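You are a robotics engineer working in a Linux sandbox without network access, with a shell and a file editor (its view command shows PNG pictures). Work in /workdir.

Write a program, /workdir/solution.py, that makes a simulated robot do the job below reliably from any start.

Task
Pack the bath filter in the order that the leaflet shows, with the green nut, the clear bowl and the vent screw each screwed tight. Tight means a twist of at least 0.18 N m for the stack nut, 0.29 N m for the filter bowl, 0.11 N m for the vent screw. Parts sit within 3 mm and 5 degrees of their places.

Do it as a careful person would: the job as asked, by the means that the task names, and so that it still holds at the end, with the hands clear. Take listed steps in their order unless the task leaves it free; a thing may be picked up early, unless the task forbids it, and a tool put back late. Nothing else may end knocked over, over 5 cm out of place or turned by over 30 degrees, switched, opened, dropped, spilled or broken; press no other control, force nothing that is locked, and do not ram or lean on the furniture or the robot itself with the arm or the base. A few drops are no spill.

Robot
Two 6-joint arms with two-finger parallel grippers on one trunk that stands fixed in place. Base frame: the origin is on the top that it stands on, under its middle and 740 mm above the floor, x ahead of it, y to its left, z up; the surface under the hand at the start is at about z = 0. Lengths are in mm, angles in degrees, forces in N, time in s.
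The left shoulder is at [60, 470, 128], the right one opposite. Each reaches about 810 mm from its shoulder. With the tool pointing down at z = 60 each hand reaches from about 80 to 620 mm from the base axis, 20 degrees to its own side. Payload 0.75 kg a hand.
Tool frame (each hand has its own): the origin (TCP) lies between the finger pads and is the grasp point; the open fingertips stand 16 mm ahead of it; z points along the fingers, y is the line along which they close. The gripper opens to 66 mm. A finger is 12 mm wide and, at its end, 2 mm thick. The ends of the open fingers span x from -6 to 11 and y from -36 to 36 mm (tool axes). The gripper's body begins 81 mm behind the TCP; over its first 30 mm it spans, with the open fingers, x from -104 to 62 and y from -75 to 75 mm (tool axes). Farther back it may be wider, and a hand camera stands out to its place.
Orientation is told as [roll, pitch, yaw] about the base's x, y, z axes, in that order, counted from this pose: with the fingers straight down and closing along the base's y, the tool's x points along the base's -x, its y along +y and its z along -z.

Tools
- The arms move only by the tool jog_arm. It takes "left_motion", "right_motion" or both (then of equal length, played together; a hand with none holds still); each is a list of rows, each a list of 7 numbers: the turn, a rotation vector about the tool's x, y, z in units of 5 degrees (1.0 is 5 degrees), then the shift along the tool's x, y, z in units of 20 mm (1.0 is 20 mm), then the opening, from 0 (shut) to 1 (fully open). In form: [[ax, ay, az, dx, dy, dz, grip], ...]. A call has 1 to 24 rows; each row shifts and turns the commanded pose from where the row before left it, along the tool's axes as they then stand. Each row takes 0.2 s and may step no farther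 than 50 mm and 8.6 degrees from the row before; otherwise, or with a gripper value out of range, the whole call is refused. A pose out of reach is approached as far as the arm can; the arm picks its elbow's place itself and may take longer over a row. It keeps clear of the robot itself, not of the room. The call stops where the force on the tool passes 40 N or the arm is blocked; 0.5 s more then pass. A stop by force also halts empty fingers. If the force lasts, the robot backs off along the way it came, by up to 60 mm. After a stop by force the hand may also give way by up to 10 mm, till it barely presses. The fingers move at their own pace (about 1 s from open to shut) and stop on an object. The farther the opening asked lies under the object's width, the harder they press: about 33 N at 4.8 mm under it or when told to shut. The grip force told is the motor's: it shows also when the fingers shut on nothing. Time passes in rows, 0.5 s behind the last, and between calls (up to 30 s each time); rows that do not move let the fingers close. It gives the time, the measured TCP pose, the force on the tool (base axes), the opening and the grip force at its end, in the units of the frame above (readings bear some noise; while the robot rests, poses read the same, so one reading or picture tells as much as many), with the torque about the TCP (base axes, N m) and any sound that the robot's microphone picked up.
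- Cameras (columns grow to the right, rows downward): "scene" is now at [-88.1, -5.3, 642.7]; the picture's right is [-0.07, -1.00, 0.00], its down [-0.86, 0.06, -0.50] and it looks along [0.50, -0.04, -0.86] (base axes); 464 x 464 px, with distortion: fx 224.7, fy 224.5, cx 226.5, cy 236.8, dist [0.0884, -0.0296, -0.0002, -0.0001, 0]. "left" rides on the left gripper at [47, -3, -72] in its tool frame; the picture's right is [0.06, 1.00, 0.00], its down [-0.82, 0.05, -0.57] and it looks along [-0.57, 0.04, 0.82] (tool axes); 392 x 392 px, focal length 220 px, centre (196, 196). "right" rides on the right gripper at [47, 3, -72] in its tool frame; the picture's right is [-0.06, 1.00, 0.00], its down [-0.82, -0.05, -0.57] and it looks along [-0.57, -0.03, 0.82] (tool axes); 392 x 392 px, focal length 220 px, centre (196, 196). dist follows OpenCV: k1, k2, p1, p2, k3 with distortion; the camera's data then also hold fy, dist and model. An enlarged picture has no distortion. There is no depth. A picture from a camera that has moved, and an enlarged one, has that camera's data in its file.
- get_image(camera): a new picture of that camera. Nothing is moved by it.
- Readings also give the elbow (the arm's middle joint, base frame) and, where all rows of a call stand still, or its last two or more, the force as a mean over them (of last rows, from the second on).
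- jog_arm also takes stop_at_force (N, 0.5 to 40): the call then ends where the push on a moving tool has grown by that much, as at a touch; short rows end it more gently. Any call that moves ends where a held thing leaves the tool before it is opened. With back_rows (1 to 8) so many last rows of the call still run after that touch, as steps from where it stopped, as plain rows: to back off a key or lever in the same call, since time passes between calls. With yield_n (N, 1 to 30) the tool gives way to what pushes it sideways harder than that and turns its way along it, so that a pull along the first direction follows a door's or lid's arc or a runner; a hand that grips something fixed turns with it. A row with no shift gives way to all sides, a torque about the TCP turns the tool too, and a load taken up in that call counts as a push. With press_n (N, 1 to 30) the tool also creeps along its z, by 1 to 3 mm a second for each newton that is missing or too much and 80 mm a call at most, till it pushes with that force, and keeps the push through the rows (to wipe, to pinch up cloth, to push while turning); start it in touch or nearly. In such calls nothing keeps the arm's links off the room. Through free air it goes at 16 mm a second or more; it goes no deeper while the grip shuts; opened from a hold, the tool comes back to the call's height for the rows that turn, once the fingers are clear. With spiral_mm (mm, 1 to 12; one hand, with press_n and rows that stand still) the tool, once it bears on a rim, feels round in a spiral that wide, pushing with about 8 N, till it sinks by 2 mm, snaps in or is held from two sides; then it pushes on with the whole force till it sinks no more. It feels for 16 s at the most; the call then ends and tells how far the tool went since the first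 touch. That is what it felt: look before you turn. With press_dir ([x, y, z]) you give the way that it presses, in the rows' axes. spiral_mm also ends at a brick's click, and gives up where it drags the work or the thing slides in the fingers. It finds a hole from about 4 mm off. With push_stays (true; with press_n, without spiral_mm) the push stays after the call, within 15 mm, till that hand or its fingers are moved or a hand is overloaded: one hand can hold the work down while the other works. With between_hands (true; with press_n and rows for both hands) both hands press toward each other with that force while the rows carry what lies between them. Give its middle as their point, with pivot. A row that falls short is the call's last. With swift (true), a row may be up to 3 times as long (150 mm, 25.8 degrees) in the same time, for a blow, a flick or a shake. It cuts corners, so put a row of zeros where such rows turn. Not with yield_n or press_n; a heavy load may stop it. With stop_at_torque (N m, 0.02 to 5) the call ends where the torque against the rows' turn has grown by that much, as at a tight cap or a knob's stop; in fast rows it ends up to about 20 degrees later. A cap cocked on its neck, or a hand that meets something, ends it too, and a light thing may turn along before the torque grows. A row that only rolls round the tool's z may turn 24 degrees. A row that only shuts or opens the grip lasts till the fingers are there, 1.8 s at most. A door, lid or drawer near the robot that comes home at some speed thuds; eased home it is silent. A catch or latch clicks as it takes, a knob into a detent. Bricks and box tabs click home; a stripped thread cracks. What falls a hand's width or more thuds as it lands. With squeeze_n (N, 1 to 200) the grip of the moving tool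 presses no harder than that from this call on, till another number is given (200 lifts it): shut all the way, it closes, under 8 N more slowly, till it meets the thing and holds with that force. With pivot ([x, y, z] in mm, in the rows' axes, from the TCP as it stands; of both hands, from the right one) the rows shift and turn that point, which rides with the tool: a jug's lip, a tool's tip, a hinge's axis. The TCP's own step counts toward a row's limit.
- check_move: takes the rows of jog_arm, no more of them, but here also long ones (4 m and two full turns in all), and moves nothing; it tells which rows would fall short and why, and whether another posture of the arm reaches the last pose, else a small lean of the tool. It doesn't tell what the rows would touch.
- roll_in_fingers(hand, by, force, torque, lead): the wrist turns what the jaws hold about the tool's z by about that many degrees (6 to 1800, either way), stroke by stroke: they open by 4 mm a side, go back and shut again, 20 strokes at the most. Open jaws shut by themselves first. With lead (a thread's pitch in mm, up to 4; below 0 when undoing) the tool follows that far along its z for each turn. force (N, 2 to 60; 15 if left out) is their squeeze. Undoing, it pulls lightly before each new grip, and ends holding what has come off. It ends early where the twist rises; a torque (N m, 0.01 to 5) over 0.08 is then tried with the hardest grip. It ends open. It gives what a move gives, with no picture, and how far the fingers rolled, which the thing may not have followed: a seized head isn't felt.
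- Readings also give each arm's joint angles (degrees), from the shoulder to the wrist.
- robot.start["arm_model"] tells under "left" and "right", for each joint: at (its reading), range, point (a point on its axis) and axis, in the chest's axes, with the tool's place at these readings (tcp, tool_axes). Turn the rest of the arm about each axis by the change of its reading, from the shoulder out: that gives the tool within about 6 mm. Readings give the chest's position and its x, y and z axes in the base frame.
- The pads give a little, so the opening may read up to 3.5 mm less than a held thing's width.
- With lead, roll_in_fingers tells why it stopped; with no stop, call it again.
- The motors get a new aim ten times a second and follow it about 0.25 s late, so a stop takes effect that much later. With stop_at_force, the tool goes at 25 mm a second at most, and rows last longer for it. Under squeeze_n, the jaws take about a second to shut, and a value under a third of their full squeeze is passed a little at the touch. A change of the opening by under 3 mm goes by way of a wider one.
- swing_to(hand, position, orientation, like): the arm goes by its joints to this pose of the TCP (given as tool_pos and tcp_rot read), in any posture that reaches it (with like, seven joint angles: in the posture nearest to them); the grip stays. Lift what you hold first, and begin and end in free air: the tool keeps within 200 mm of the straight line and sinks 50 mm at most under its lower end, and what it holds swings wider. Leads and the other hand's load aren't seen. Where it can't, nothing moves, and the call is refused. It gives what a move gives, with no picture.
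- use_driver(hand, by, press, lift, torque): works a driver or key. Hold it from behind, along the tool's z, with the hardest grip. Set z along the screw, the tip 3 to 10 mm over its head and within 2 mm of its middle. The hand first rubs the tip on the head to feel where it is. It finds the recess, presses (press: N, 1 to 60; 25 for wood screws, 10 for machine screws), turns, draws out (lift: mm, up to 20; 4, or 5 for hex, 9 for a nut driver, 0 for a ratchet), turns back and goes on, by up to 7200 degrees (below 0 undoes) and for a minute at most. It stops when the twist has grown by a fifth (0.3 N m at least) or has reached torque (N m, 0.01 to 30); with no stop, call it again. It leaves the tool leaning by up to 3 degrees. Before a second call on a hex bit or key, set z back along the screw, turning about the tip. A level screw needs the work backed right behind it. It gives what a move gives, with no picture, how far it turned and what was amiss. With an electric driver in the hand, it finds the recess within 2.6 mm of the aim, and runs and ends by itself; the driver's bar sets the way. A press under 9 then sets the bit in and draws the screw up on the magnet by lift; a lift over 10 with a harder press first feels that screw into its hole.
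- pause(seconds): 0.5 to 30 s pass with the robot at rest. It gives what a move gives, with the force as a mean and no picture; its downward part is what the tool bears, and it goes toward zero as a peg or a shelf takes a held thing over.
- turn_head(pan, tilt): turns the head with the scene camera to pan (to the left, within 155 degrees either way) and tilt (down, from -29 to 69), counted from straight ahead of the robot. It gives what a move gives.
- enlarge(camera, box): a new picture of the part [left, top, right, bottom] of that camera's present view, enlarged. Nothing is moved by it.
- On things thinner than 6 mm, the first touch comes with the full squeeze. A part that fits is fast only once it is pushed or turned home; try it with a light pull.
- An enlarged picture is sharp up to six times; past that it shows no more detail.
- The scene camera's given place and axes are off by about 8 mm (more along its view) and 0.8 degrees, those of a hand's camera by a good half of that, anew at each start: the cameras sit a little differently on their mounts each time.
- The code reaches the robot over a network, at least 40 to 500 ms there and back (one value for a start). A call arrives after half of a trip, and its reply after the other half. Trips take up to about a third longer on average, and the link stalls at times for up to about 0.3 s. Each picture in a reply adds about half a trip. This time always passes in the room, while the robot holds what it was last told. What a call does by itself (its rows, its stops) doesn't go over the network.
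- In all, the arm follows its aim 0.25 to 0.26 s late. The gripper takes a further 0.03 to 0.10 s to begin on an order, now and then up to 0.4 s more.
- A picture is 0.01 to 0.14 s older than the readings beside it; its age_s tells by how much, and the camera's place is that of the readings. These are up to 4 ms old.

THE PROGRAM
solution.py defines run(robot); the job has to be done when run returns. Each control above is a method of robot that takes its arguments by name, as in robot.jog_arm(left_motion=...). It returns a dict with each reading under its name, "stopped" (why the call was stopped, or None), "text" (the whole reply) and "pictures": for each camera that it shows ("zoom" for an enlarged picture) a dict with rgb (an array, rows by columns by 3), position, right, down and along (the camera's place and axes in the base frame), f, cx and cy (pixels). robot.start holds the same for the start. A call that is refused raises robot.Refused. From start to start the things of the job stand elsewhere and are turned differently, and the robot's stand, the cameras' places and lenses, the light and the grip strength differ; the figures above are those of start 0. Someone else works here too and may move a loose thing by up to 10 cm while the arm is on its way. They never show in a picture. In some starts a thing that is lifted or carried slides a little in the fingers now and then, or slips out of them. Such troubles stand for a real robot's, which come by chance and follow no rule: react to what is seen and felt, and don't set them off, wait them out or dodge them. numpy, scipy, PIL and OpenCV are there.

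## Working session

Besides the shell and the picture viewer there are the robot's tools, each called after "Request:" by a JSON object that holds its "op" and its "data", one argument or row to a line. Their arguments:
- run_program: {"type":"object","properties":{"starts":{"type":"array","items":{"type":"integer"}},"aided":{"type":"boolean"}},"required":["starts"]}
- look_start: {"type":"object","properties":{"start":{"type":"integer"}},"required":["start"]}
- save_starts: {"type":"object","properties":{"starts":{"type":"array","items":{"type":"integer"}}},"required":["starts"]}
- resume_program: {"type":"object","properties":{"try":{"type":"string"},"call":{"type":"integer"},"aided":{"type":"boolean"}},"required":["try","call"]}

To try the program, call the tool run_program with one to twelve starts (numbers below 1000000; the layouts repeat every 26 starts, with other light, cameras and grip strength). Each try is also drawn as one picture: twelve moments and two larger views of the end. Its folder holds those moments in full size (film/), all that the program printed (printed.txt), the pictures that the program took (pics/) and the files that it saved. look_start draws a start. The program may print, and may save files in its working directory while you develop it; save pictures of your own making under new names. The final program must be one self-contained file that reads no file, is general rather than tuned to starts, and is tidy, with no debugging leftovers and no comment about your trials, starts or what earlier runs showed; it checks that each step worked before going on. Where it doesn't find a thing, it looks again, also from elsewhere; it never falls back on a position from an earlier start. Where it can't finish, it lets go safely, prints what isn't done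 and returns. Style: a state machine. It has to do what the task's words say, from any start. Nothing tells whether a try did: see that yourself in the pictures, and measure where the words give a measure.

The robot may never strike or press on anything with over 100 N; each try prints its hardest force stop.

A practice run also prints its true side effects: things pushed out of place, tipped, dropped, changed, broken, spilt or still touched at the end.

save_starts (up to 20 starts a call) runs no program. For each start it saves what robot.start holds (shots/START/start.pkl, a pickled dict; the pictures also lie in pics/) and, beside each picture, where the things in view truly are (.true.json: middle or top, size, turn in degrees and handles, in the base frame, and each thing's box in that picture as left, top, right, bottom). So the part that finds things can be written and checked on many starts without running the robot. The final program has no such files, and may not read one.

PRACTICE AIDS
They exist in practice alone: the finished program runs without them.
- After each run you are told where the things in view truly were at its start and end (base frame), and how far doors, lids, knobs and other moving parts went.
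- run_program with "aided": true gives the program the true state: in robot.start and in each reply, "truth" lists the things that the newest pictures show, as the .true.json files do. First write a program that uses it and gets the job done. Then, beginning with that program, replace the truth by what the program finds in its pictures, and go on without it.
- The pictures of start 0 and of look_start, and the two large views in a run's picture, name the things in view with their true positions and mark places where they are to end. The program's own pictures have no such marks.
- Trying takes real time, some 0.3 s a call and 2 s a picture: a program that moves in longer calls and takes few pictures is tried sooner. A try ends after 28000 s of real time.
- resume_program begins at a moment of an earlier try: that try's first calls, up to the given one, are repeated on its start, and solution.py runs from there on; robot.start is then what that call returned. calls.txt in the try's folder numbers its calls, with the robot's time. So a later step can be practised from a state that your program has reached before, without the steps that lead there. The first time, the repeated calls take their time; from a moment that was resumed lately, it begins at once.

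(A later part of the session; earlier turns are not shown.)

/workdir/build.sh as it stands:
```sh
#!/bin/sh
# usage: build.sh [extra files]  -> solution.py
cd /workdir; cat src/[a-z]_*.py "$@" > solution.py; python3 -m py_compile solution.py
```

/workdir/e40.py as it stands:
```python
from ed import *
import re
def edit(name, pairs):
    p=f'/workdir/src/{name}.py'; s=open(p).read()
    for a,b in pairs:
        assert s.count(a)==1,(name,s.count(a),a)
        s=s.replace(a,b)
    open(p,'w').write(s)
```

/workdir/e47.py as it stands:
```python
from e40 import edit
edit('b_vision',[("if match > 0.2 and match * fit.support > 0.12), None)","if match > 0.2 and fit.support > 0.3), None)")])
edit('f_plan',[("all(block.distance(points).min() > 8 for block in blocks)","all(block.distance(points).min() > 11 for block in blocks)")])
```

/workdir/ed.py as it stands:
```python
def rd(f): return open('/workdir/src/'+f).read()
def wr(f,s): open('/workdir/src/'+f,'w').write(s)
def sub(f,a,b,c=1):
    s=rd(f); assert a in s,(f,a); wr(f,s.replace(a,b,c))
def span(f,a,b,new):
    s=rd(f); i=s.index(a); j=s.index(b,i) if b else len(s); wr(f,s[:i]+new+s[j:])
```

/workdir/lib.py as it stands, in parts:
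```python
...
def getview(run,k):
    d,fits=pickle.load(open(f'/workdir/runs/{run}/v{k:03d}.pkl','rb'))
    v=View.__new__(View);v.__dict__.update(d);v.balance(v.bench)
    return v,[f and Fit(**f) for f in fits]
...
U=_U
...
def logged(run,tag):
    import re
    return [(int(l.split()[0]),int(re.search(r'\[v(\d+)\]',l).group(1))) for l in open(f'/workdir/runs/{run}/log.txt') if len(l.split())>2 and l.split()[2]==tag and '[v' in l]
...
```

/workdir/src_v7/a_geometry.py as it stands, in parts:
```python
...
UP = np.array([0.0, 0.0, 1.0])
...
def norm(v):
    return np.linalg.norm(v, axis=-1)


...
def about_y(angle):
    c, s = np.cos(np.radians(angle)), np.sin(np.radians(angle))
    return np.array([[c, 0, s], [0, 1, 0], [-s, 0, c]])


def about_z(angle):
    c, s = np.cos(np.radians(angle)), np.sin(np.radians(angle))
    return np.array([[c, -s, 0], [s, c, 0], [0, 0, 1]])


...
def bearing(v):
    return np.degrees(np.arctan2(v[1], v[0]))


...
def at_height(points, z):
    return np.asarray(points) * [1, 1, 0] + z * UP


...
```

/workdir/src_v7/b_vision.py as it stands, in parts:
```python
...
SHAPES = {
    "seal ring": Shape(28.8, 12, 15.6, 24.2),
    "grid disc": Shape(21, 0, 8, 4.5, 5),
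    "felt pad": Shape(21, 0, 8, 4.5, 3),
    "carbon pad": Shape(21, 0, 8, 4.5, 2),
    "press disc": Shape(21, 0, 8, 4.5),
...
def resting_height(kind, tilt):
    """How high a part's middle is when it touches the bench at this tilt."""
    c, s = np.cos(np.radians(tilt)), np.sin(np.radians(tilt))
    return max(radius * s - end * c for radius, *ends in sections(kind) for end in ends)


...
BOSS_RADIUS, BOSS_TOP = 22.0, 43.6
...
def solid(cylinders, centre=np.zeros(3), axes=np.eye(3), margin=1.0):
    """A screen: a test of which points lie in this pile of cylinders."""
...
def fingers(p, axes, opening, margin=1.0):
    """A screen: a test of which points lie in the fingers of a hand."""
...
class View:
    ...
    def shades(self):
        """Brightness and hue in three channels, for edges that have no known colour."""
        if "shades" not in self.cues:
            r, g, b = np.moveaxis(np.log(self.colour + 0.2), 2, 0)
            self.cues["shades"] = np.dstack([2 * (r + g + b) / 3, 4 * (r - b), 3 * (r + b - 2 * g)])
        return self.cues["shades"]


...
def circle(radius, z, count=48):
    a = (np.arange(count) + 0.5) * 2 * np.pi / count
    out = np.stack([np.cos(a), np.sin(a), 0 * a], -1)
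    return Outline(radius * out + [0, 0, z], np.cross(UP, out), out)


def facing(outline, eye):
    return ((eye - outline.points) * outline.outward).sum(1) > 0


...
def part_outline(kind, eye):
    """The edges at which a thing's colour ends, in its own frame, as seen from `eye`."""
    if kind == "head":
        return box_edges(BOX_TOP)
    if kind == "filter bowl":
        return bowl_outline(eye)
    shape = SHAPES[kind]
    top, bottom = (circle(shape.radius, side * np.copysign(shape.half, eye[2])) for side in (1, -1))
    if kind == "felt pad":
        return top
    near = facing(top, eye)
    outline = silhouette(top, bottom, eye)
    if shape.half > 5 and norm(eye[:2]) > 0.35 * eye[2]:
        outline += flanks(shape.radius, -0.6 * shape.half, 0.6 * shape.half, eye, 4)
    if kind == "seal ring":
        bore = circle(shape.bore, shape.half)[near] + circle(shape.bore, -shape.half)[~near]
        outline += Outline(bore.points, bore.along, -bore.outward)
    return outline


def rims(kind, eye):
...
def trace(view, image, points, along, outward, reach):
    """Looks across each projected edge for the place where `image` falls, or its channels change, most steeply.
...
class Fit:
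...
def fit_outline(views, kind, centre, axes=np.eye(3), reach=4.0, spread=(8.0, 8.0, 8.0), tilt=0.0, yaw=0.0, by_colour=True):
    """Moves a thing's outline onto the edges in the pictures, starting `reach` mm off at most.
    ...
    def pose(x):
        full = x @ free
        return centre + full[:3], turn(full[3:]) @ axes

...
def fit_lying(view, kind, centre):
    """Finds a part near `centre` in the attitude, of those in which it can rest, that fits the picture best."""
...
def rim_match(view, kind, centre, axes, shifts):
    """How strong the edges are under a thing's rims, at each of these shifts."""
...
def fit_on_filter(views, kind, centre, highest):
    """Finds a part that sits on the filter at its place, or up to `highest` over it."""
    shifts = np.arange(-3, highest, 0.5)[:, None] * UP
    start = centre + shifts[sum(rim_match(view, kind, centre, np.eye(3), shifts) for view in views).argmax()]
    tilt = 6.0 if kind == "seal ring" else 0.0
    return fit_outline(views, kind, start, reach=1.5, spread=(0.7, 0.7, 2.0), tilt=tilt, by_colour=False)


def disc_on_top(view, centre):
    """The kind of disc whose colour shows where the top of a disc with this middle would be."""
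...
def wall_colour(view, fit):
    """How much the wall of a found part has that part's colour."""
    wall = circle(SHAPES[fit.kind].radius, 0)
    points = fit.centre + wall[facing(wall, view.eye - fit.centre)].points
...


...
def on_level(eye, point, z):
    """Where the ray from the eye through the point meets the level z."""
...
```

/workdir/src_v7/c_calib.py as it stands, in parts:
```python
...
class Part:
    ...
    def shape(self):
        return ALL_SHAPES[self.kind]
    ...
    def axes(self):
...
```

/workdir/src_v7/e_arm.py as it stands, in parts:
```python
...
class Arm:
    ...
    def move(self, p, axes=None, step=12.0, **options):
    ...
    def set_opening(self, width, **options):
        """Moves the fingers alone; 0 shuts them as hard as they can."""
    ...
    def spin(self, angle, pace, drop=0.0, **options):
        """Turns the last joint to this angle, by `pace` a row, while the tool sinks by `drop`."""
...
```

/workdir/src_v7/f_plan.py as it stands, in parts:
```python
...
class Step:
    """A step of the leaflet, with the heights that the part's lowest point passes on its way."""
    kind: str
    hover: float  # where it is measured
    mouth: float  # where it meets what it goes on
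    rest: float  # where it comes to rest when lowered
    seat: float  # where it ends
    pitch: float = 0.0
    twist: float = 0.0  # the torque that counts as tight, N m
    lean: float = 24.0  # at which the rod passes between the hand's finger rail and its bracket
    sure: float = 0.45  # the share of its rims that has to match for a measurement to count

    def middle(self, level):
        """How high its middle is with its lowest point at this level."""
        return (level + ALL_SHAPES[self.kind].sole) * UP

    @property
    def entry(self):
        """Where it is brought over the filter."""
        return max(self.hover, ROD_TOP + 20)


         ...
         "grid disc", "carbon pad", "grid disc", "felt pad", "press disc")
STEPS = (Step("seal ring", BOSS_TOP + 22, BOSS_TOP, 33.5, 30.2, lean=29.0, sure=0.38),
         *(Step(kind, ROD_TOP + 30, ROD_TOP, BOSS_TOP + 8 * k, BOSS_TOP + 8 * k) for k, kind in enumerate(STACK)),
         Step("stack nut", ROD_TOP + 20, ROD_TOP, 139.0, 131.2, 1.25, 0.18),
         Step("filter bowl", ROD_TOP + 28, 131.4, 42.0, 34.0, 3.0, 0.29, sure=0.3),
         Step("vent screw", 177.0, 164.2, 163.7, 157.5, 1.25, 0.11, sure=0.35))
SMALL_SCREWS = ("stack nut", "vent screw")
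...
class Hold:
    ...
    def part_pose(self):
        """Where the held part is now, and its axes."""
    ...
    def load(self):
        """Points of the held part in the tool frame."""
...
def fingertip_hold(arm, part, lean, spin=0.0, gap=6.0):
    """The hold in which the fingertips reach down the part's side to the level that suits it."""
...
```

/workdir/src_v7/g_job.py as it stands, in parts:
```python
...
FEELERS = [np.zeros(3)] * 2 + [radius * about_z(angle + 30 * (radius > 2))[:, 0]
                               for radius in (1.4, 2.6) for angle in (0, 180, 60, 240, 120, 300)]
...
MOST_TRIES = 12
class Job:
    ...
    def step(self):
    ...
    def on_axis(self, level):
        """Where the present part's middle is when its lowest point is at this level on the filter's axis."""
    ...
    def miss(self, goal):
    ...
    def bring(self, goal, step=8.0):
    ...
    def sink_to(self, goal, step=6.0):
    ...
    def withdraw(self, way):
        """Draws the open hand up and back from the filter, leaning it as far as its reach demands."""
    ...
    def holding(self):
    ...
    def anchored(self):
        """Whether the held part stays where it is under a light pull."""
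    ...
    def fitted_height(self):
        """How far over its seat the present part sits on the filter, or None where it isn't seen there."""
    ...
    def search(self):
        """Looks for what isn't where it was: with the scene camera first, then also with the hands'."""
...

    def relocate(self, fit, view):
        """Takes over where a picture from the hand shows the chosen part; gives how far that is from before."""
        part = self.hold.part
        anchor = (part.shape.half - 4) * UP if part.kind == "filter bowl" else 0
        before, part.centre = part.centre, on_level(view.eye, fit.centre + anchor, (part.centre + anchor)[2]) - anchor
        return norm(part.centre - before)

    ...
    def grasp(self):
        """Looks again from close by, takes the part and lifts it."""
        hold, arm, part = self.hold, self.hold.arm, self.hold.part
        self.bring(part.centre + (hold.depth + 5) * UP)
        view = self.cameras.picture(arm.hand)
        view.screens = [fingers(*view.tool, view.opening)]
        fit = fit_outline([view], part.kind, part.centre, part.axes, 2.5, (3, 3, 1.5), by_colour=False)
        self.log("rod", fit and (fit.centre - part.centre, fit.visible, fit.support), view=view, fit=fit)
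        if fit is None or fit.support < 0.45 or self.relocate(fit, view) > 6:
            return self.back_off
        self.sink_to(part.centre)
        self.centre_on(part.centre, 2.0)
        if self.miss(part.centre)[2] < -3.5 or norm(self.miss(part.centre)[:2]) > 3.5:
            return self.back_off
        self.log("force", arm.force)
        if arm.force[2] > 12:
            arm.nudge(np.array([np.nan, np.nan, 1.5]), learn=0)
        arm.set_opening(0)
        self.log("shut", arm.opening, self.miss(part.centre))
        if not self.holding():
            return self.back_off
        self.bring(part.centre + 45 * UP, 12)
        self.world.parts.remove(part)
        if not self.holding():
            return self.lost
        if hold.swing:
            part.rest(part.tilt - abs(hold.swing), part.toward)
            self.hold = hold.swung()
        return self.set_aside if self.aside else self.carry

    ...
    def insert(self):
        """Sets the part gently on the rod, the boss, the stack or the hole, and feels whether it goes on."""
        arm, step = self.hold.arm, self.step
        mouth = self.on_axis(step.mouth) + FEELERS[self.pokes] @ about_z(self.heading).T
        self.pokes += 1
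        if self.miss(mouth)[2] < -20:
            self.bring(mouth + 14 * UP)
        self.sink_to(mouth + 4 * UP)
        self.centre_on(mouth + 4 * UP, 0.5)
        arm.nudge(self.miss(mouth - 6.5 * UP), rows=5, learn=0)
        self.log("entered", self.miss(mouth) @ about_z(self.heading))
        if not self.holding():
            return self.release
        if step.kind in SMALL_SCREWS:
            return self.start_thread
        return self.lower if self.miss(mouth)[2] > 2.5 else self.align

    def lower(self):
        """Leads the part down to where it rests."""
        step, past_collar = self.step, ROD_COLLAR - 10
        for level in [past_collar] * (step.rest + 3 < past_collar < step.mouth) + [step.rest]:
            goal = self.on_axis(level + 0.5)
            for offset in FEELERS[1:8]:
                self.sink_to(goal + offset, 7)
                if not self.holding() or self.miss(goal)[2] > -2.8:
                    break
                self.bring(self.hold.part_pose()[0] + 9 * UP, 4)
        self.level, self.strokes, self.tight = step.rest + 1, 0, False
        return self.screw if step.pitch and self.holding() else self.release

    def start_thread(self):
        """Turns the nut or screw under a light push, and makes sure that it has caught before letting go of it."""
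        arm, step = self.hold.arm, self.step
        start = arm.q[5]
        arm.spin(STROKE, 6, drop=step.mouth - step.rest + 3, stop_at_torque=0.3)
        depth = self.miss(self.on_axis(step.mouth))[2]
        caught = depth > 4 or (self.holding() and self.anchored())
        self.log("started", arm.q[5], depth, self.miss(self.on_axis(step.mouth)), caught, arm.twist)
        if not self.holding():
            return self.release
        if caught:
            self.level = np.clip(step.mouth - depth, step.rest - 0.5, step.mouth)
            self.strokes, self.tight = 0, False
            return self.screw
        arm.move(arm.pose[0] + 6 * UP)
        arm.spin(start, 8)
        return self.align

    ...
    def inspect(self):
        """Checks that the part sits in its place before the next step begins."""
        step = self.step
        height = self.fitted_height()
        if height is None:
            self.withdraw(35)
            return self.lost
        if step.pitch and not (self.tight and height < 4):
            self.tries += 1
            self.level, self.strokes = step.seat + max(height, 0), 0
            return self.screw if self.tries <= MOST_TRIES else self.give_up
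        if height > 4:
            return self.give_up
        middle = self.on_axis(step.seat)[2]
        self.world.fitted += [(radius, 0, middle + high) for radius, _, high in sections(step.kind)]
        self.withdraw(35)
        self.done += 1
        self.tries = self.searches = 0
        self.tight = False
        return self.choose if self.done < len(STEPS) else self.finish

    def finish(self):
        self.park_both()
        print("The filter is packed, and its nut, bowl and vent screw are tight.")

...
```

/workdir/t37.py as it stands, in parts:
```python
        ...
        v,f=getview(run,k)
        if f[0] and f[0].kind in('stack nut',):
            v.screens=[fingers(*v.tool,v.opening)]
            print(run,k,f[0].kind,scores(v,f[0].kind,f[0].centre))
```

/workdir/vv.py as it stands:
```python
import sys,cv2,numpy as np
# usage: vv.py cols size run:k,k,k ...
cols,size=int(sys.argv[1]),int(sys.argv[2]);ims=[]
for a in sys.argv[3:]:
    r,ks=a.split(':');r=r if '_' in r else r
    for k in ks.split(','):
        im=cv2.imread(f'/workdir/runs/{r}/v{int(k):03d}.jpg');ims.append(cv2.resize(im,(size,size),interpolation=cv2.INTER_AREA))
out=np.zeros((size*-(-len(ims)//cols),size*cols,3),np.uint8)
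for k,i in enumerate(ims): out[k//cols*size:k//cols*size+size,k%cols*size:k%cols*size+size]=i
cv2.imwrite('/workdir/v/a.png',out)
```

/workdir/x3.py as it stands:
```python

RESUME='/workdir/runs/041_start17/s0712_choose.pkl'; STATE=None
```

```bash
cd /workdir && cat > e48.py <<'EOF'
from e40 import edit
edit('b_vision', [("""    if kind == "seal ring":
        under = circle(shape.bore, -shape.half)
        outline += under[~facing(under, eye)]
""","""    if kind == "seal ring":
        under = circle(shape.bore, -shape.half)
        outline += under[~facing(under, eye)]
    if kind == "stack nut":
        outline += circle(shape.bore, -shape.sole, 20)
""")])
edit('f_plan', [("""    sure: float = 0.45  # the share of its rims that has to match for a measurement to count
""","""    sure: float = 0.45  # the share of its rims that has to match for a measurement to count
    sinks: float = 2.5  # how far under the mouth it has to get to count as entered
"""),
("BOSS_TOP, 33.5, 30.2","BOSS_TOP, 36.5, 30.2"),
("139.0, 131.2, 1.25, 0.18)","139.0, 131.2, 1.25, 0.18, sinks=1.5)"),
("1.25, 0.11, sure=0.35)","1.25, 0.11, sure=0.35, sinks=-3.0)")])
edit('g_job', [
("""    def relocate(self, fit, view):
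        \"\"\"Takes over where a picture from the hand shows the chosen part; gives how far that is from before.\"\"\"
        part = self.hold.part
        anchor = (part.shape.half - 4) * UP if part.kind == "filter bowl" else 0
        before, part.centre = part.centre, on_level(view.eye, fit.centre + anchor, (part.centre + anchor)[2]) - anchor
""","""    def relocate(self, fit, view, trust=0.0):
        \"\"\"Takes over where a picture from the hand shows the chosen part; gives how far that is from before.

        Of the height that the picture tells, only the share `trust` counts.
        \"\"\"
        part = self.hold.part
        anchor = (part.shape.half - 4) * UP if part.kind == "filter bowl" else 0
        level = (part.centre + anchor)[2] + np.clip(trust * (fit.centre - part.centre)[2], -2.5, 2.5)
        before, part.centre = part.centre, on_level(view.eye, fit.centre + anchor, level) - anchor
"""),
("self.relocate(fit, view) > 6:","self.relocate(fit, view, 0.8 * (part.kind == \"seal ring\")) > 6:"),
("""        if step.kind in SMALL_SCREWS:
            return self.start_thread
        return self.lower if self.miss(mouth)[2] > 2.5 else self.align
""","""        if self.miss(mouth)[2] < step.sinks:
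            return self.align
        return self.start_thread if step.kind in SMALL_SCREWS else self.lower
"""),
("""            for offset in FEELERS[1:8]:
                self.sink_to(goal + offset, 7)
                if not self.holding() or self.miss(goal)[2] > -2.8:
                    break
                self.bring(self.hold.part_pose()[0] + 9 * UP, 4)
""","""            self.sink_to(goal, 7)
            for offset in FEELERS[2:8] if step.kind != "seal ring" else []:
                if not self.holding() or self.miss(goal)[2] > -2.8:
                    break
                self.bring(self.hold.part_pose()[0] + 9 * UP, 4)
                self.sink_to(goal + offset, 7)
"""),
("""        depth = self.miss(self.on_axis(step.mouth))[2]
        caught = depth > 4 or (self.holding() and self.anchored())
""","""        *aside, depth = self.miss(self.on_axis(step.mouth))
        caught = (depth > 4 and norm(aside) < 3.5) or (self.holding() and self.anchored())
"""),
("        arm.move(arm.pose[0] + 6 * UP)\n        arm.spin(start, 8)","        arm.move(arm.pose[0] + (max(depth, 0) + 6) * UP)\n        arm.spin(start, 8)"),
("""        if step.pitch and not (self.tight and height < 4):
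            self.tries += 1
            self.level, self.strokes = step.seat + max(height, 0), 0
            return self.screw if self.tries <= MOST_TRIES else self.give_up
        if height > 4:
            return self.give_up
""","""        if height > 4 or (step.pitch and not self.tight):
            self.tries += 1
            self.level, self.strokes = step.seat + max(height, 0), 0
            return self.give_up if self.tries > MOST_TRIES else self.screw if step.pitch else self.retake
"""),
("""    def finish(self):
""","""    def retake(self):
        \"\"\"Takes a ring that hangs askew on the boss into the fingers again, to fit it anew.\"\"\"
        hold, middle = self.hold, self.on_axis(self.level)
        hold.part.centre = middle
        self.hold = fingertip_hold(hold.arm, hold.part, self.step.lean)
        self.bring(middle + 15 * UP)
        self.sink_to(middle)
        hold.arm.set_opening(0)
        self.pokes = self.doubts = 0
        return self.align if self.holding() else self.release

    def finish(self):
""")])
EOF
python3 e48.py && python3 t37.py | sed 's/np.float64//g' | awk '{print}' | grep -E "157|start120|start112|start146" ; sed -n 1,75p src/d_world.py | head -5; grep -n "class Part" -A45 src/c_calib.py
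```

```text
044_start112 100 stack nut [(0, (0.98), (0.75), (-2.1), 0.706), (180, (0.98), (0.6), (1.7), 0.55)]
045_start120 70 stack nut [(0, (0.96), (0.82), (-1.4), 0.707), (180, (0.98), (0.7), (2.5), 0.553)]
045_start122 157 stack nut [(0, (0.94), (0.89), (-1.3), 0.707), (180, (0.94), (0.63), (2.6), 0.554)]
047_start146 66 stack nut [(0, (0.88), (0.85), (-0.3), 0.707), (180, (0.9), (0.57), (3.5), 0.571)]
047_start157 71 stack nut [(0, (1.0), (0.93), (-0.3), 0.705), (180, (1.0), (0.58), (3.6), 0.529)]
047_start157 78 stack nut [(0, (0.94), (0.78), (-6.9), 0.695), (180, (0.94), (0.81), (-3.0), 0.652)]


# ---------------------------------------------------------------------------- what is in the way

LEAFLET_SLANT = 0.54
71:class Part:
72-    kind: str
73-    centre: np.ndarray
74-    sightings: list = field(default_factory=list)
75-    seen: int = 3
76-    failures: list = field(default_factory=list)
77-    tilt: int = 0
78-    toward: float = 0.0  # the heading in which its top is tilted
79-
80-    @property
81-    def shape(self):
82-        return ALL_SHAPES[self.kind]
83-
84-    @property
85-    def axes(self):
86-        return about_z(self.toward) @ about_y(self.tilt)
87-
88-    def rest(self, tilt, toward):
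89-        self.tilt, self.toward = tilt, toward
90-        self.centre = at_height(self.centre, resting_height(self.kind, tilt))
91-
92-    def block(self):
93-        return Block(at_height(self.centre, 0), self.centre[2] + self.shape.half, self.shape.radius)
94-
95-
96-def sight(view, **where):
97-    return [Sighting(view, fit.kind, view.local(fit.centre), fit.visible * fit.support)
98-            for fit in find_parts(view, **where)]
99-
100-
101-def middle_of_work(views):
102-    """Where the head stands or, while that is hidden, the middle of the loose parts; None if neither shows."""
103-    head = find_head(views)
104-    spots = [head.centre] if head else [sighting.spot() for view in views for sighting in sight(view)]
105-    return at_height(np.median(spots, axis=0), 0) if spots else None
106-
107-
108-def adjust(models, parts):
109-    """Fits the cameras' errors and the parts' places to all sightings together."""
110-    parts = [part for part in parts if len({s.view for s in part.sightings}) > 1]
111-    pairs = [(i, s) for i, part in enumerate(parts) for s in part.sightings]
112-    views = list({s.view: None for _, s in pairs})
113-    which_part = np.array([i for i, _ in pairs])
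114-    which_view = np.array([views.index(s.view) for _, s in pairs])
115-    seen = np.array([s.local for _, s in pairs])
116-    ray = unit(seen)
```

```bash
cd /workdir && sed -i "s/in('stack nut',)/in('stack nut','vent screw')/; s/print(run,k,f\[0\].kind,scores(v,f\[0\].kind,f\[0\].centre))/s=scores(v,f[0].kind,f[0].centre); len(s)==2 and print('%.2f'%(s[0][1]+s[0][2]-s[1][1]-s[1][2]),'%.2f'%(s[0][4]-s[1][4]),run,k,f[0].kind,round(f[0].tilt))/" t37.py && python3 t37.py | sort -n | head -30
```

```text
-0.24 0.09 041_start17 87 vent screw 0
-0.21 0.07 041_start17 85 vent screw 0
-0.12 0.09 041_start17 89 vent screw 0
-0.11 0.06 041_start17 80 vent screw 0
-0.08 0.09 047_start173 81 vent screw 38
-0.03 0.04 047_start157 78 stack nut 0
-0.03 0.10 045_start121 80 vent screw 38
0.01 0.08 041_start17 83 vent screw 0
0.01 0.10 045_start121 81 vent screw 38
0.02 0.15 045_start120 84 vent screw 0
0.04 0.06 047_start173 80 vent screw 38
0.09 0.19 044_start115 79 vent screw 0
0.10 0.15 045_start120 70 stack nut 0
0.11 0.14 041_start19 76 vent screw 0
0.11 0.14 041_start23 76 vent screw 0
0.11 0.16 045_start117 84 vent screw 0
0.11 0.16 045_start119 79 vent screw 0
0.12 0.17 044_start107 80 vent screw 0
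0.12 0.17 045_start119 81 vent screw 0
0.13 0.15 041_start24 74 vent screw 0
0.13 0.15 044_start110 76 vent screw 0
0.13 0.15 045_start123 78 vent screw 0
0.13 0.15 047_start141 76 vent screw 0
0.13 0.18 045_start121 83 vent screw 0
0.14 0.14 044_start111 78 vent screw 0
0.14 0.15 047_start173 83 vent screw 0
0.14 0.16 044_start104 86 vent screw 0
0.14 0.17 044_start106 92 vent screw 0
0.14 0.17 045_start131 88 vent screw 0
0.15 0.15 041_start12 78 vent screw 0
```

```bash
cd /workdir && python3 - <<'EOF'
from e40 import edit
edit('b_vision', [("""            fit = fit_outline([view], kind, on_level(view.eye, centre, resting_height(kind, tilt)), axes, spread=(6, 6, 3))
""","""            level = resting_height(kind, tilt)
            fit = fit_outline([view], kind, on_level(view.eye, centre, level), axes, spread=(6, 6, 3))
"""),
("options.append((fit.support + close.support + 0.05 * (tilt == 0), fit))","options.append((fit.support + close.support + 0.05 * (tilt == 0) - 0.02 * abs(fit.centre[2] - level), fit))")])
EOF
cat > t38.py <<'EOF'
from lib import *
from multiprocessing import Pool
def one(a):
    run,k=a
    v,f=getview(run,k)
    if not (f[0] and f[0].kind in('stack nut','vent screw')): return None
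    v.screens=[fingers(*v.tool,v.opening)]
    g=fit_lying(v,f[0].kind,f[0].centre)
    return run,k,f[0].kind,round(f[0].tilt),round(g.tilt),round(bearing(g.axes[:,1])-90),round(bearing(f[0].axes[:,1])-90)
jobs=[(run,k) for run in sorted(os.listdir('runs')) if run[:3] in('047','045','044','041') and os.path.exists(f'runs/{run}/log.txt') for n,k in logged(run,'look')]
with Pool(4) as p: R=[r for r in p.map(one,jobs) if r]
print(len(R))
for r in R:
    if r[3] or r[4]: print(r)
EOF
nproc; time python3 t38.py
```

```text
2
121
('041_start17', 80, 'vent screw', 0, 38, -260, 0)
('041_start17', 83, 'vent screw', 0, 38, -260, 0)
('041_start17', 85, 'vent screw', 0, 38, -260, 0)
('041_start17', 87, 'vent screw', 0, 38, -260, 0)
('041_start17', 89, 'vent screw', 0, 38, -260, 0)
('045_start120', 84, 'vent screw', 0, 180, 0, 0)
('045_start121', 80, 'vent screw', 38, 38, -250, -250)
('045_start121', 81, 'vent screw', 38, 38, -260, -260)
('047_start157', 78, 'stack nut', 0, 180, 0, 0)
('047_start173', 80, 'vent screw', 38, 38, 80, 80)
('047_start173', 81, 'vent screw', 38, 38, 80, 80)
real	0m51.352s
user	1m33.356s
sys	0m0.850s
```

```bash
cd /workdir && python3 vv.py 2 784 045_start120:84,85 && grep -E "v8[45]\]" runs/045_start120/log.txt
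```

```text
 695    0.0 look ([ 1.41  1.18 -5.22], 1.00, 0.94, 0.00, 0.00) () [v84]
 697    0.0 rod ([ 1.02  1.11 -4.25], 1.00, 0.83) [v85]
```

View /workdir/v/a.png

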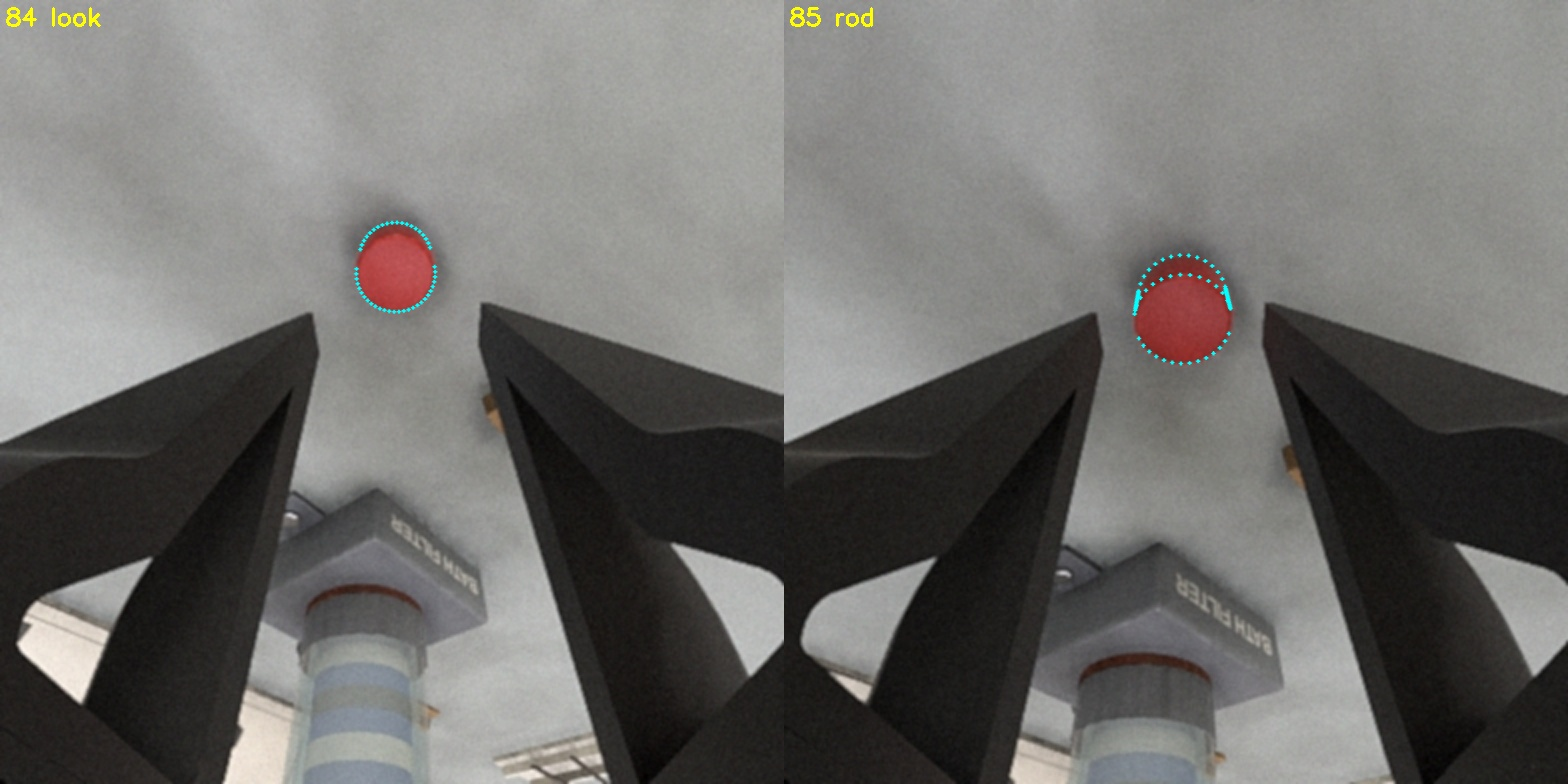

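```bash
cd /workdir && cp src_v7/b_vision.py /tmp/b.py && python3 - <<'EOF'
from e40 import edit
edit('b_vision', [("""            level = resting_height(kind, tilt)
            fit = fit_outline([view], kind, on_level(view.eye, centre, level), axes, spread=(6, 6, 3))
""","""            fit = fit_outline([view], kind, on_level(view.eye, centre, resting_height(kind, tilt)), axes, spread=(6, 6, 3))
"""),
(" - 0.02 * abs(fit.centre[2] - level), fit))",", fit))")])
EOF
cat > t39.py <<'EOF'
from lib import *
R=[]
for run in sorted(os.listdir('runs')):
    if run[:3] not in('047','045','044','041') or not os.path.exists(f'runs/{run}/log.txt'): continue
    for n,k in logged(run,'look'):
        v,f=getview(run,k)
        if f[0] and f[0].kind in('stack nut','vent screw'):
            v.screens=[fingers(*v.tool,v.opening)];kind=f[0].kind;axes=about_y(180)
            fit = fit_outline([v], kind, on_level(v.eye, f[0].centre, resting_height(kind, 180)), axes, spread=(6, 6, 3))
            sh=SHAPES[kind];rim=circle(sh.stem,sh.sole)
            h=trace(v,v.shades(),fit.centre+rim.points,rim.along,rim.outward,1.5)[2]
            R.append((round(float(np.percentile(h,70)),3),round(float(np.median(h)),3),run,k,kind,round(f[0].tilt)))
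for r in sorted(R)[::-1][:18]: print(r)
EOF
python3 t39.py
```

```text
(1.611, 0.625, '041_start17', 83, 'vent screw', 0)
(1.61, 0.585, '041_start17', 80, 'vent screw', 0)
(1.584, 0.478, '041_start17', 87, 'vent screw', 0)
(1.578, 0.566, '047_start173', 80, 'vent screw', 38)
(1.544, 0.563, '041_start17', 85, 'vent screw', 0)
(1.485, 0.479, '041_start17', 89, 'vent screw', 0)
(1.398, 0.4, '044_start113', 66, 'stack nut', 0)
(1.342, 0.442, '045_start121', 80, 'vent screw', 38)
(1.28, 0.675, '045_start122', 157, 'stack nut', 0)
(1.158, 0.367, '041_start20', 69, 'stack nut', 0)
(1.054, 0.176, '044_start114', 82, 'vent screw', 0)
(0.914, 0.087, '044_start113', 80, 'vent screw', 0)
(0.873, 0.278, '041_start25', 64, 'stack nut', 0)
(0.813, 0.328, '045_start122', 156, 'stack nut', 0)
(0.809, 0.296, '044_start106', 76, 'stack nut', 0)
(0.763, 0.357, '047_start157', 78, 'stack nut', 0)
(0.754, 0.253, '041_start18', 66, 'stack nut', 0)
(0.588, 0.164, '047_start174', 70, 'stack nut', 0)
```

```bash
cd /workdir && python3 - <<'EOF'
from e40 import edit
edit('b_vision', [("""                options.append((fit.support + close.support + 0.05 * (tilt == 0), fit))
""","""                match = rim_match(view, kind, close.centre, axes, np.zeros((1, 3)))[0]
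                options.append((fit.support + close.support + 2 * match + handicap.get(tilt, 0), fit))
"""),
("""fits the picture best.\"\"\"
    options = []
    for tilt in (0, *""","""fits the picture best.

    A part that lies upside down shows all the rims of an upright one, and fainter ones besides; hence its handicap.
    \"\"\"
    options, handicap = [], {0: 0.05, 180: 0.22}
    for tilt in (0, *""")])
EOF
sed -i 's/    return run,k,f\[0\].kind,/    return run,k,f[0].kind,/' t38.py; time python3 t38.py
```

```text
121
('041_start17', 80, 'vent screw', 0, 38, -260, 0)
('041_start17', 83, 'vent screw', 0, 38, -260, 0)
('041_start17', 85, 'vent screw', 0, 38, -260, 0)
('041_start17', 87, 'vent screw', 0, 38, -260, 0)
('041_start17', 89, 'vent screw', 0, 38, -260, 0)
('045_start121', 80, 'vent screw', 38, 38, -250, -250)
('045_start121', 81, 'vent screw', 38, 38, -260, -260)
('047_start157', 78, 'stack nut', 0, 180, 0, 0)
('047_start173', 80, 'vent screw', 38, 38, 80, 80)
('047_start173', 81, 'vent screw', 38, 38, 80, 80)
real	0m57.722s
user	1m44.518s
sys	0m0.690s
```

```bash
cd /workdir && ls runs/047_start164/s01[23]* | tail -5; echo "
RESUME='/workdir/runs/047_start164/s0139_inspect.pkl'; STATE=None" > x3.py && ./build.sh devrun.py x3.py && python3 -c "import ast;ast.parse(open('solution.py').read())"; cat runs/047_start164/printed.txt | tail -3
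```

```text
runs/047_start164/s0121_lower.pkl
runs/047_start164/s0135_release.pkl
runs/047_start164/s0139_inspect.pkl
Not done: seal ring, grid disc, felt pad, grid disc, carbon pad, grid disc, felt pad, grid disc, carbon pad, grid disc, felt pad, press disc, stack nut, filter bowl, vent screw
ended at step 0 peak MB 258 cpu 31
```

Request:
{"op": "resume_program", "data": {
  "try": "047_start164",
  "call": 139
}}

```text
start 164: the program ran to its end; ended at 720 s after 197 calls; force stops 0; side effects: none; picture: runs/048_start164/film.png
truly, at the start (base frame, mm): seal ring middle [475.0, 150.0, 14.0], turned -90.0 degrees; grid disc middle [160.0, 76.0, 4.0], turned 139.0 degrees; felt pad middle [456.0, -210.0, 4.0], turned 57.0 degrees; grid disc middle [275.0, 75.0, 4.0], turned -5.0 degrees; carbon pad middle [190.0, -277.0, 4.0], turned 83.0 degrees; grid disc middle [479.0, 20.0, 4.0], turned -12.0 degrees; felt pad middle [384.0, -104.0, 4.0], turned 6.0 degrees; grid disc middle [359.0, 126.0, 4.0], turned -6.0 degrees; carbon pad middle [480.0, -110.0, 4.0], turned 40.0 degrees; grid disc middle [350.0, -180.0, 4.0], turned 134.0 degrees; felt pad middle [154.0, -126.0, 4.0], turned -26.0 degrees; press disc middle [489.0, -331.0, 4.0], turned 125.0 degrees; stack nut middle [361.0, 208.0, 7.0], turned -73.0 degrees; filter bowl middle [291.0, -35.0, 65.0], turned 172.0 degrees; vent screw middle [311.0, -107.0, 11.0], turned -27.0 degrees; trial strip middle [299.0, 342.0, 14.0], turned -93.0 degrees
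truly, at the end (base frame, mm): seal ring middle [365.0, -3.0, 41.0], turned -108.0 degrees; grid disc middle [160.0, 76.0, 4.0], turned 139.0 degrees; felt pad middle [456.0, -210.0, 4.0], turned 57.0 degrees; grid disc middle [275.0, 75.0, 4.0], turned -5.0 degrees; carbon pad middle [190.0, -277.0, 4.0], turned 83.0 degrees; grid disc middle [479.0, 20.0, 4.0], turned -12.0 degrees; felt pad middle [384.0, -104.0, 4.0], turned 6.0 degrees; grid disc middle [359.0, 126.0, 4.0], turned -6.0 degrees; carbon pad middle [480.0, -110.0, 4.0], turned 40.0 degrees; grid disc middle [350.0, -180.0, 4.0], turned 134.0 degrees; felt pad middle [154.0, -126.0, 4.0], turned -26.0 degrees; press disc middle [489.0, -331.0, 4.0], turned 125.0 degrees; stack nut middle [361.0, 208.0, 7.0], turned -73.0 degrees; filter bowl middle [291.0, -35.0, 65.0], turned 172.0 degrees; vent screw middle [311.0, -107.0, 11.0], turned -27.0 degrees; rectifier middle [285.0, -635.0, 59.0], turned -90.0 degrees
Not done: seal ring, grid disc, felt pad, grid disc, carbon pad, grid disc, felt pad, grid disc, carbon pad, grid disc, felt pad, press disc, stack nut, filter bowl, vent screw
ended at step 0 peak MB 254 cpu 27
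```

```bash
cd /workdir && cut -c1-170 runs/048_start164/log.txt | head -70; python3 vv.py 4 500 048_start164:1,2,3,4
```

```text
 139  307.0 == inspect 0
 143    0.0 rod [v1]
 143    0.0 rod [v2]
 143    0.0 placed ([ 0.09 -0.18  7.5 ], 1.77, 0.90, 0.21)
 144  310.7 == lost 0
 144  310.7 LOST 66.00 [360.95  45.61 126.02]
 146  312.8 == search 0
 156    0.0 search ((grid, [272.  76.]), (grid, [356. 129.]), (grid, [477.  24.]), (grid, [157.  77.]), (grid, [ 350. -178.]), (felt, [ 383. -102.]), (felt, [ 153. -125.]
 156    0.0 == choose 0
 156    0.0 == search 0
 201  422.7 search ((grid, [272.  76.]), (grid, [356. 129.]), (grid, [477.  24.]), (grid, [157.  77.]), (grid, [ 350. -178.]), (felt, [ 383. -102.]), (felt, [ 153. -125.]
 201  422.7 == choose 0
 201  422.7 == search 0
 246  522.4 search ((grid, [272.  76.]), (grid, [356. 129.]), (grid, [477.  24.]), (grid, [157.  77.]), (grid, [ 350. -178.]), (felt, [ 383. -102.]), (felt, [ 153. -125.]
 246  522.4 == choose 0
 246  522.4 == search 0
 291  621.7 search ((grid, [272.  76.]), (grid, [356. 129.]), (grid, [477.  24.]), (grid, [157.  77.]), (grid, [ 350. -178.]), (felt, [ 383. -102.]), (felt, [ 153. -125.]
 291  621.7 == choose 0
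 291  621.7 == search 0
 336  720.1 search ((grid, [272.  76.]), (grid, [356. 129.]), (grid, [477.  24.]), (grid, [157.  77.]), (grid, [ 350. -178.]), (felt, [ 383. -102.]), (felt, [ 153. -125.]
 336  720.1 == choose 0
 336  720.1 == search 0
 336  720.1 == give_up 0
```

View /workdir/v/a.png

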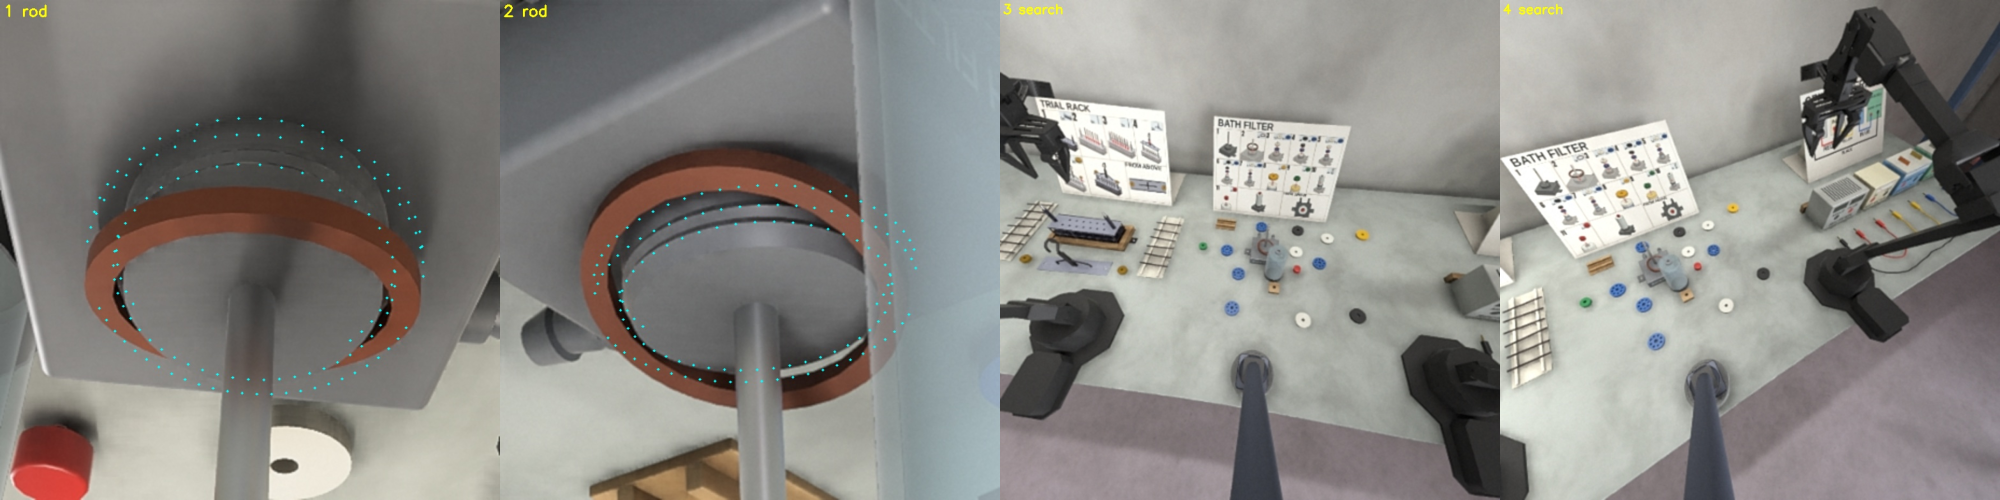

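```bash
cd /workdir && python3 - <<'EOF'
from e40 import edit
edit('b_vision', [('''    """Finds a part that sits on the filter at its place, or up to `highest` over it."""
    shifts = np.arange(-3, highest, 0.5)[:, None] * UP
    start = centre + shifts[sum(rim_match(view, kind, centre, np.eye(3), shifts) for view in views).argmax()]
    tilt = 6.0 if kind == "seal ring" else 0.0
    return fit_outline(views, kind, start, reach=1.5, spread=(0.7, 0.7, 2.0), tilt=tilt, by_colour=False)
''','''    """Finds a part that sits on the filter at its place, or up to `highest` over it; the ring may hang askew."""
    ring = kind == "seal ring"
    shifts = np.arange(-3, highest, 0.5)[:, None] * UP
    options = []
    for axes in [np.eye(3)] + ring * [about_z(toward) @ about_y(tilt) for toward in range(0, 360, 15) for tilt in (13, 19)]:
        start = centre + 10 * at_height(axes[:, 2], 0)
        match = sum(rim_match(view, kind, start, axes, shifts) for view in views)
        options.append((match.max(), start + shifts[match.argmax()], axes))
    _, start, axes = max(options, key=lambda option: option[0])
    return fit_outline(views, kind, start, axes, 1.5, (0.7, 0.7, 2.0), 6.0 * ring, by_colour=False)
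''')])
EOF
cat > t40.py <<'EOF'
from lib import *
import re
for run in sorted(os.listdir('runs')):
    if run[:3] not in('047','045','044','048') or not os.path.exists(f'runs/{run}/log.txt'): continue
    L=open(f'runs/{run}/log.txt').read().split('\n')
    for i,l in enumerate(L):
        if '== inspect 0' in l:
            ks=[int(re.search(r'\[v(\d+)\]',x).group(1)) for x in L[i+1:i+3]]
            job=U(open(f'runs/{run}/s{int(l.split()[0]):04d}_inspect.pkl','rb')).load()[0]
            vs=[getview(run,k)[0] for k in ks];p,axes=vs[0].tool
            for v in vs: v.screens=[fingers(p,axes,vs[0].opening),solid([(BOSS_RADIUS-2,0,BOSS_TOP-2)],job.world.head.centre)]
            seat=job.on_axis(job.step.seat);f=fit_on_filter(vs,'seal ring',seat,18)
            print(run,f.centre-seat,'%.1f %.0f %.2f %.2f'%(f.tilt,bearing(f.axes[:,2]),f.support,wall_colour(vs[1],f)),L[i+3][12:])
EOF
time python3 t40.py
```

```text
044_start104 [ 0.28  0.72 -0.49] 0.4 -126 0.47 1.07 placed ([ 0.28  0.72 -0.49], 0.38, 0.65, 0.47)
044_start105 [-0.27 -0.86 -0.86] 0.3 -105 0.61 0.98 placed ([-0.27 -0.86 -0.86], 0.25, 0.65, 0.61)
044_start106 [ 0.15 -0.59 -0.62] 0.3 49 0.55 0.97 placed ([ 0.15 -0.59 -0.62], 0.26, 0.66, 0.55)
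044_start107 [ 0.26 -0.25 -0.36] 0.5 -166 0.61 1.11 placed ([ 0.26 -0.25 -0.36], 0.52, 0.65, 0.61)
044_start108 [ 0.43 -0.   -0.1 ] 0.2 -139 0.55 1.14 placed ([ 0.43 -0.   -0.1 ], 0.21, 0.66, 0.55)
044_start109 [ 0.36  0.54 -0.4 ] 0.2 94 0.53 1.16 placed ([ 0.36  0.54 -0.4 ], 0.24, 0.66, 0.53)
044_start110 [-0.35 -0.62 -0.1 ] 0.9 -112 0.58 1.12 placed ([-0.35 -0.62 -0.1 ], 0.87, 0.65, 0.58)
044_start111 [-0.17 -0.16 -0.09] 0.7 -104 0.55 1.15 placed ([-0.17 -0.16 -0.09], 0.66, 0.66, 0.55)
044_start112 [-0.76 -1.04  0.12] 0.6 -118 0.48 0.81 placed ([-0.76 -1.04  0.12], 0.59, 0.67, 0.48)
044_start113 [-0.23  0.63 -0.67] 0.1 124 0.56 1.05 placed ([-0.23  0.63 -0.67], 0.08, 0.65, 0.56)
044_start114 [ 0.   -0.51 -0.54] 0.1 -166 0.48 1.05 placed ([ 0.   -0.51 -0.54], 0.14, 0.66, 0.48)
044_start115 [-0.12  0.67 -0.49] 0.2 170 0.48 1.14 placed ([-0.12  0.67 -0.49], 0.19, 0.65, 0.48)
045_start116 [ 0.16 -0.42 -0.26] 0.6 27 0.49 0.98 placed ([ 0.16 -0.42 -0.26], 0.58, 0.65, 0.49)
045_start117 [ 0.1   0.28 -0.38] 0.8 -123 0.52 1.04 placed ([ 0.1   0.28 -0.38], 0.83, 0.65, 0.52)
045_start118 [-0.01  0.29 -0.29] 0.6 -127 0.56 1.05 placed ([-0.01  0.29 -0.29], 0.58, 0.65, 0.56)
045_start119 [-0.04  0.79 -0.24] 0.1 -156 0.59 1.15 placed ([-0.04  0.79 -0.24], 0.12, 0.64, 0.59)
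045_start120 [ 0.2  -0.71 -0.29] 0.8 88 0.58 0.99 placed ([ 0.2  -0.71 -0.29], 0.84, 0.64, 0.58)
045_start121 [-0.32  0.69  0.05] 1.2 -105 0.52 1.10 placed ([-0.32  0.69  0.05], 1.25, 0.65, 0.52)
045_start122 [-0.6   1.16 -0.69] 0.3 109 0.48 1.14 placed ([-0.6   1.16 -0.69], 0.33, 0.66, 0.48)
045_start123 [-0.17 -0.49 -0.76] 0.6 124 0.44 1.06 placed ([-0.17 -0.49 -0.76], 0.57, 0.65, 0.44)
045_start124 [0.03 0.69 0.48] 1.6 113 0.47 0.99 placed ([0.03 0.69 0.48], 1.59, 0.67, 0.47)
045_start125 [-0.04  0.12 -0.26] 1.6 86 0.45 1.07 placed ([-0.04  0.12 -0.26], 1.64, 0.65, 0.45)
045_start131 [ 0.32  0.07 -0.16] 1.0 96 0.50 1.04 placed ([ 0.32  0.07 -0.16], 1.00, 0.65, 0.50)
045_start138 [-0.47  0.19  0.04] 0.6 -121 0.54 0.69 placed ([-0.47  0.19  0.04], 0.61, 0.66, 0.54)
047_start140 [ 0.52  0.05 -0.41] 0.3 48 0.43 1.04 placed ([ 0.52  0.05 -0.41], 0.32, 0.66, 0.43)
047_start141 [ 0.04 -0.3   0.07] 1.3 -107 0.45 1.19 placed ([ 0.04 -0.3   0.07], 1.29, 0.66, 0.45)
047_start142 [-0.28 -0.17 -0.38] 0.8 -113 0.51 1.16 placed ([-0.28 -0.17 -0.38], 0.81, 0.65, 0.51)
047_start143 [ 1.22 -0.29 -0.73] 0.6 -114 0.60 1.15 placed ([ 1.22 -0.29 -0.73], 0.61, 0.64, 0.60)
047_start144 [-0.62  0.51  0.06] 1.3 -130 0.50 1.10 placed ([-0.62  0.51  0.06], 1.35, 0.66, 0.50)
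047_start145 [-0.18  0.59 -0.88] 1.0 79 0.46 1.16 placed ([-0.18  0.59 -0.88], 1.01, 0.64, 0.46)
047_start146 [ 0.35 -0.22 -0.02] 1.2 115 0.55 1.18 placed ([ 0.35 -0.22 -0.02], 1.21, 0.66, 0.55)
047_start149 [ 0.01 -0.76 -0.4 ] 0.2 87 0.52 1.07 placed ([ 0.01 -0.76 -0.4 ], 0.15, 0.65, 0.52)
047_start157 [ 0.24  0.1  -0.55] 0.2 -51 0.58 1.03 placed ([ 0.24  0.1  -0.55], 0.24, 0.64, 0.58)
047_start164 [ 0.07 -3.39  8.65] 17.5 -89 0.55 0.51 placed ([0.28 0.04 7.47], 2.16, 0.90, 0.30)
047_start173 [ 0.17  0.13 -0.51] 1.0 -120 0.53 1.12 placed ([ 0.17  0.13 -0.51], 1.05, 0.66, 0.53)
047_start174 [-0.45  1.03 -0.66] 0.7 97 0.44 1.03 placed ([-0.45  1.03 -0.66], 0.72, 0.66, 0.44)
048_start164 [ 0.22 -3.51  8.63] 17.7 -88 0.55 0.50 placed ([ 0.09 -0.18  7.5 ], 1.77, 0.90, 0.21)
real	0m10.724s
user	0m10.006s
sys	0m0.208s
```

```bash
cd /workdir && python3 - <<'EOF'
from e40 import edit
edit('g_job', [('''    def fitted_height(self):
        """How far over its seat the present part sits on the filter, or None where it isn't seen there."""''',
'''    def seen_on_filter(self):
        """Where the present part's middle is seen on the filter, or None where it isn't there."""'''),
("return 0.0 if disc_on_top(view, seat) == kind else None","return seat if disc_on_top(view, seat) == kind else None"),
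("        return fit.centre[2] - seat[2]\n","        return fit.centre\n"),
("""        step = self.step
        height = self.fitted_height()
        if height is None:
            self.withdraw(35)
            return self.lost
""","""        step, seen = self.step, self.seen_on_filter()
        if seen is None:
            self.withdraw(35)
            return self.lost
        middle = self.on_axis(step.seat)[2]
        self.hold.part.centre, height = seen, seen[2] - middle
"""),
("""        middle = self.on_axis(step.seat)[2]
        self.world.fitted +=""","""        self.world.fitted +="""),
("""        hold, middle = self.hold, self.on_axis(self.level)
        hold.part.centre = middle
        self.hold = fingertip_hold(hold.arm, hold.part, self.step.lean)
        self.bring(middle + 15 * UP)
        self.sink_to(middle)
        hold.arm.set_opening(0)
""","""        arm, part = self.hold.arm, self.hold.part
        self.hold = fingertip_hold(arm, part, self.step.lean)
        self.bring(part.centre + 15 * UP)
        self.sink_to(part.centre)
        arm.set_opening(0)
""")])
EOF
./build.sh devrun.py x3.py
```

```text
(no output)
```

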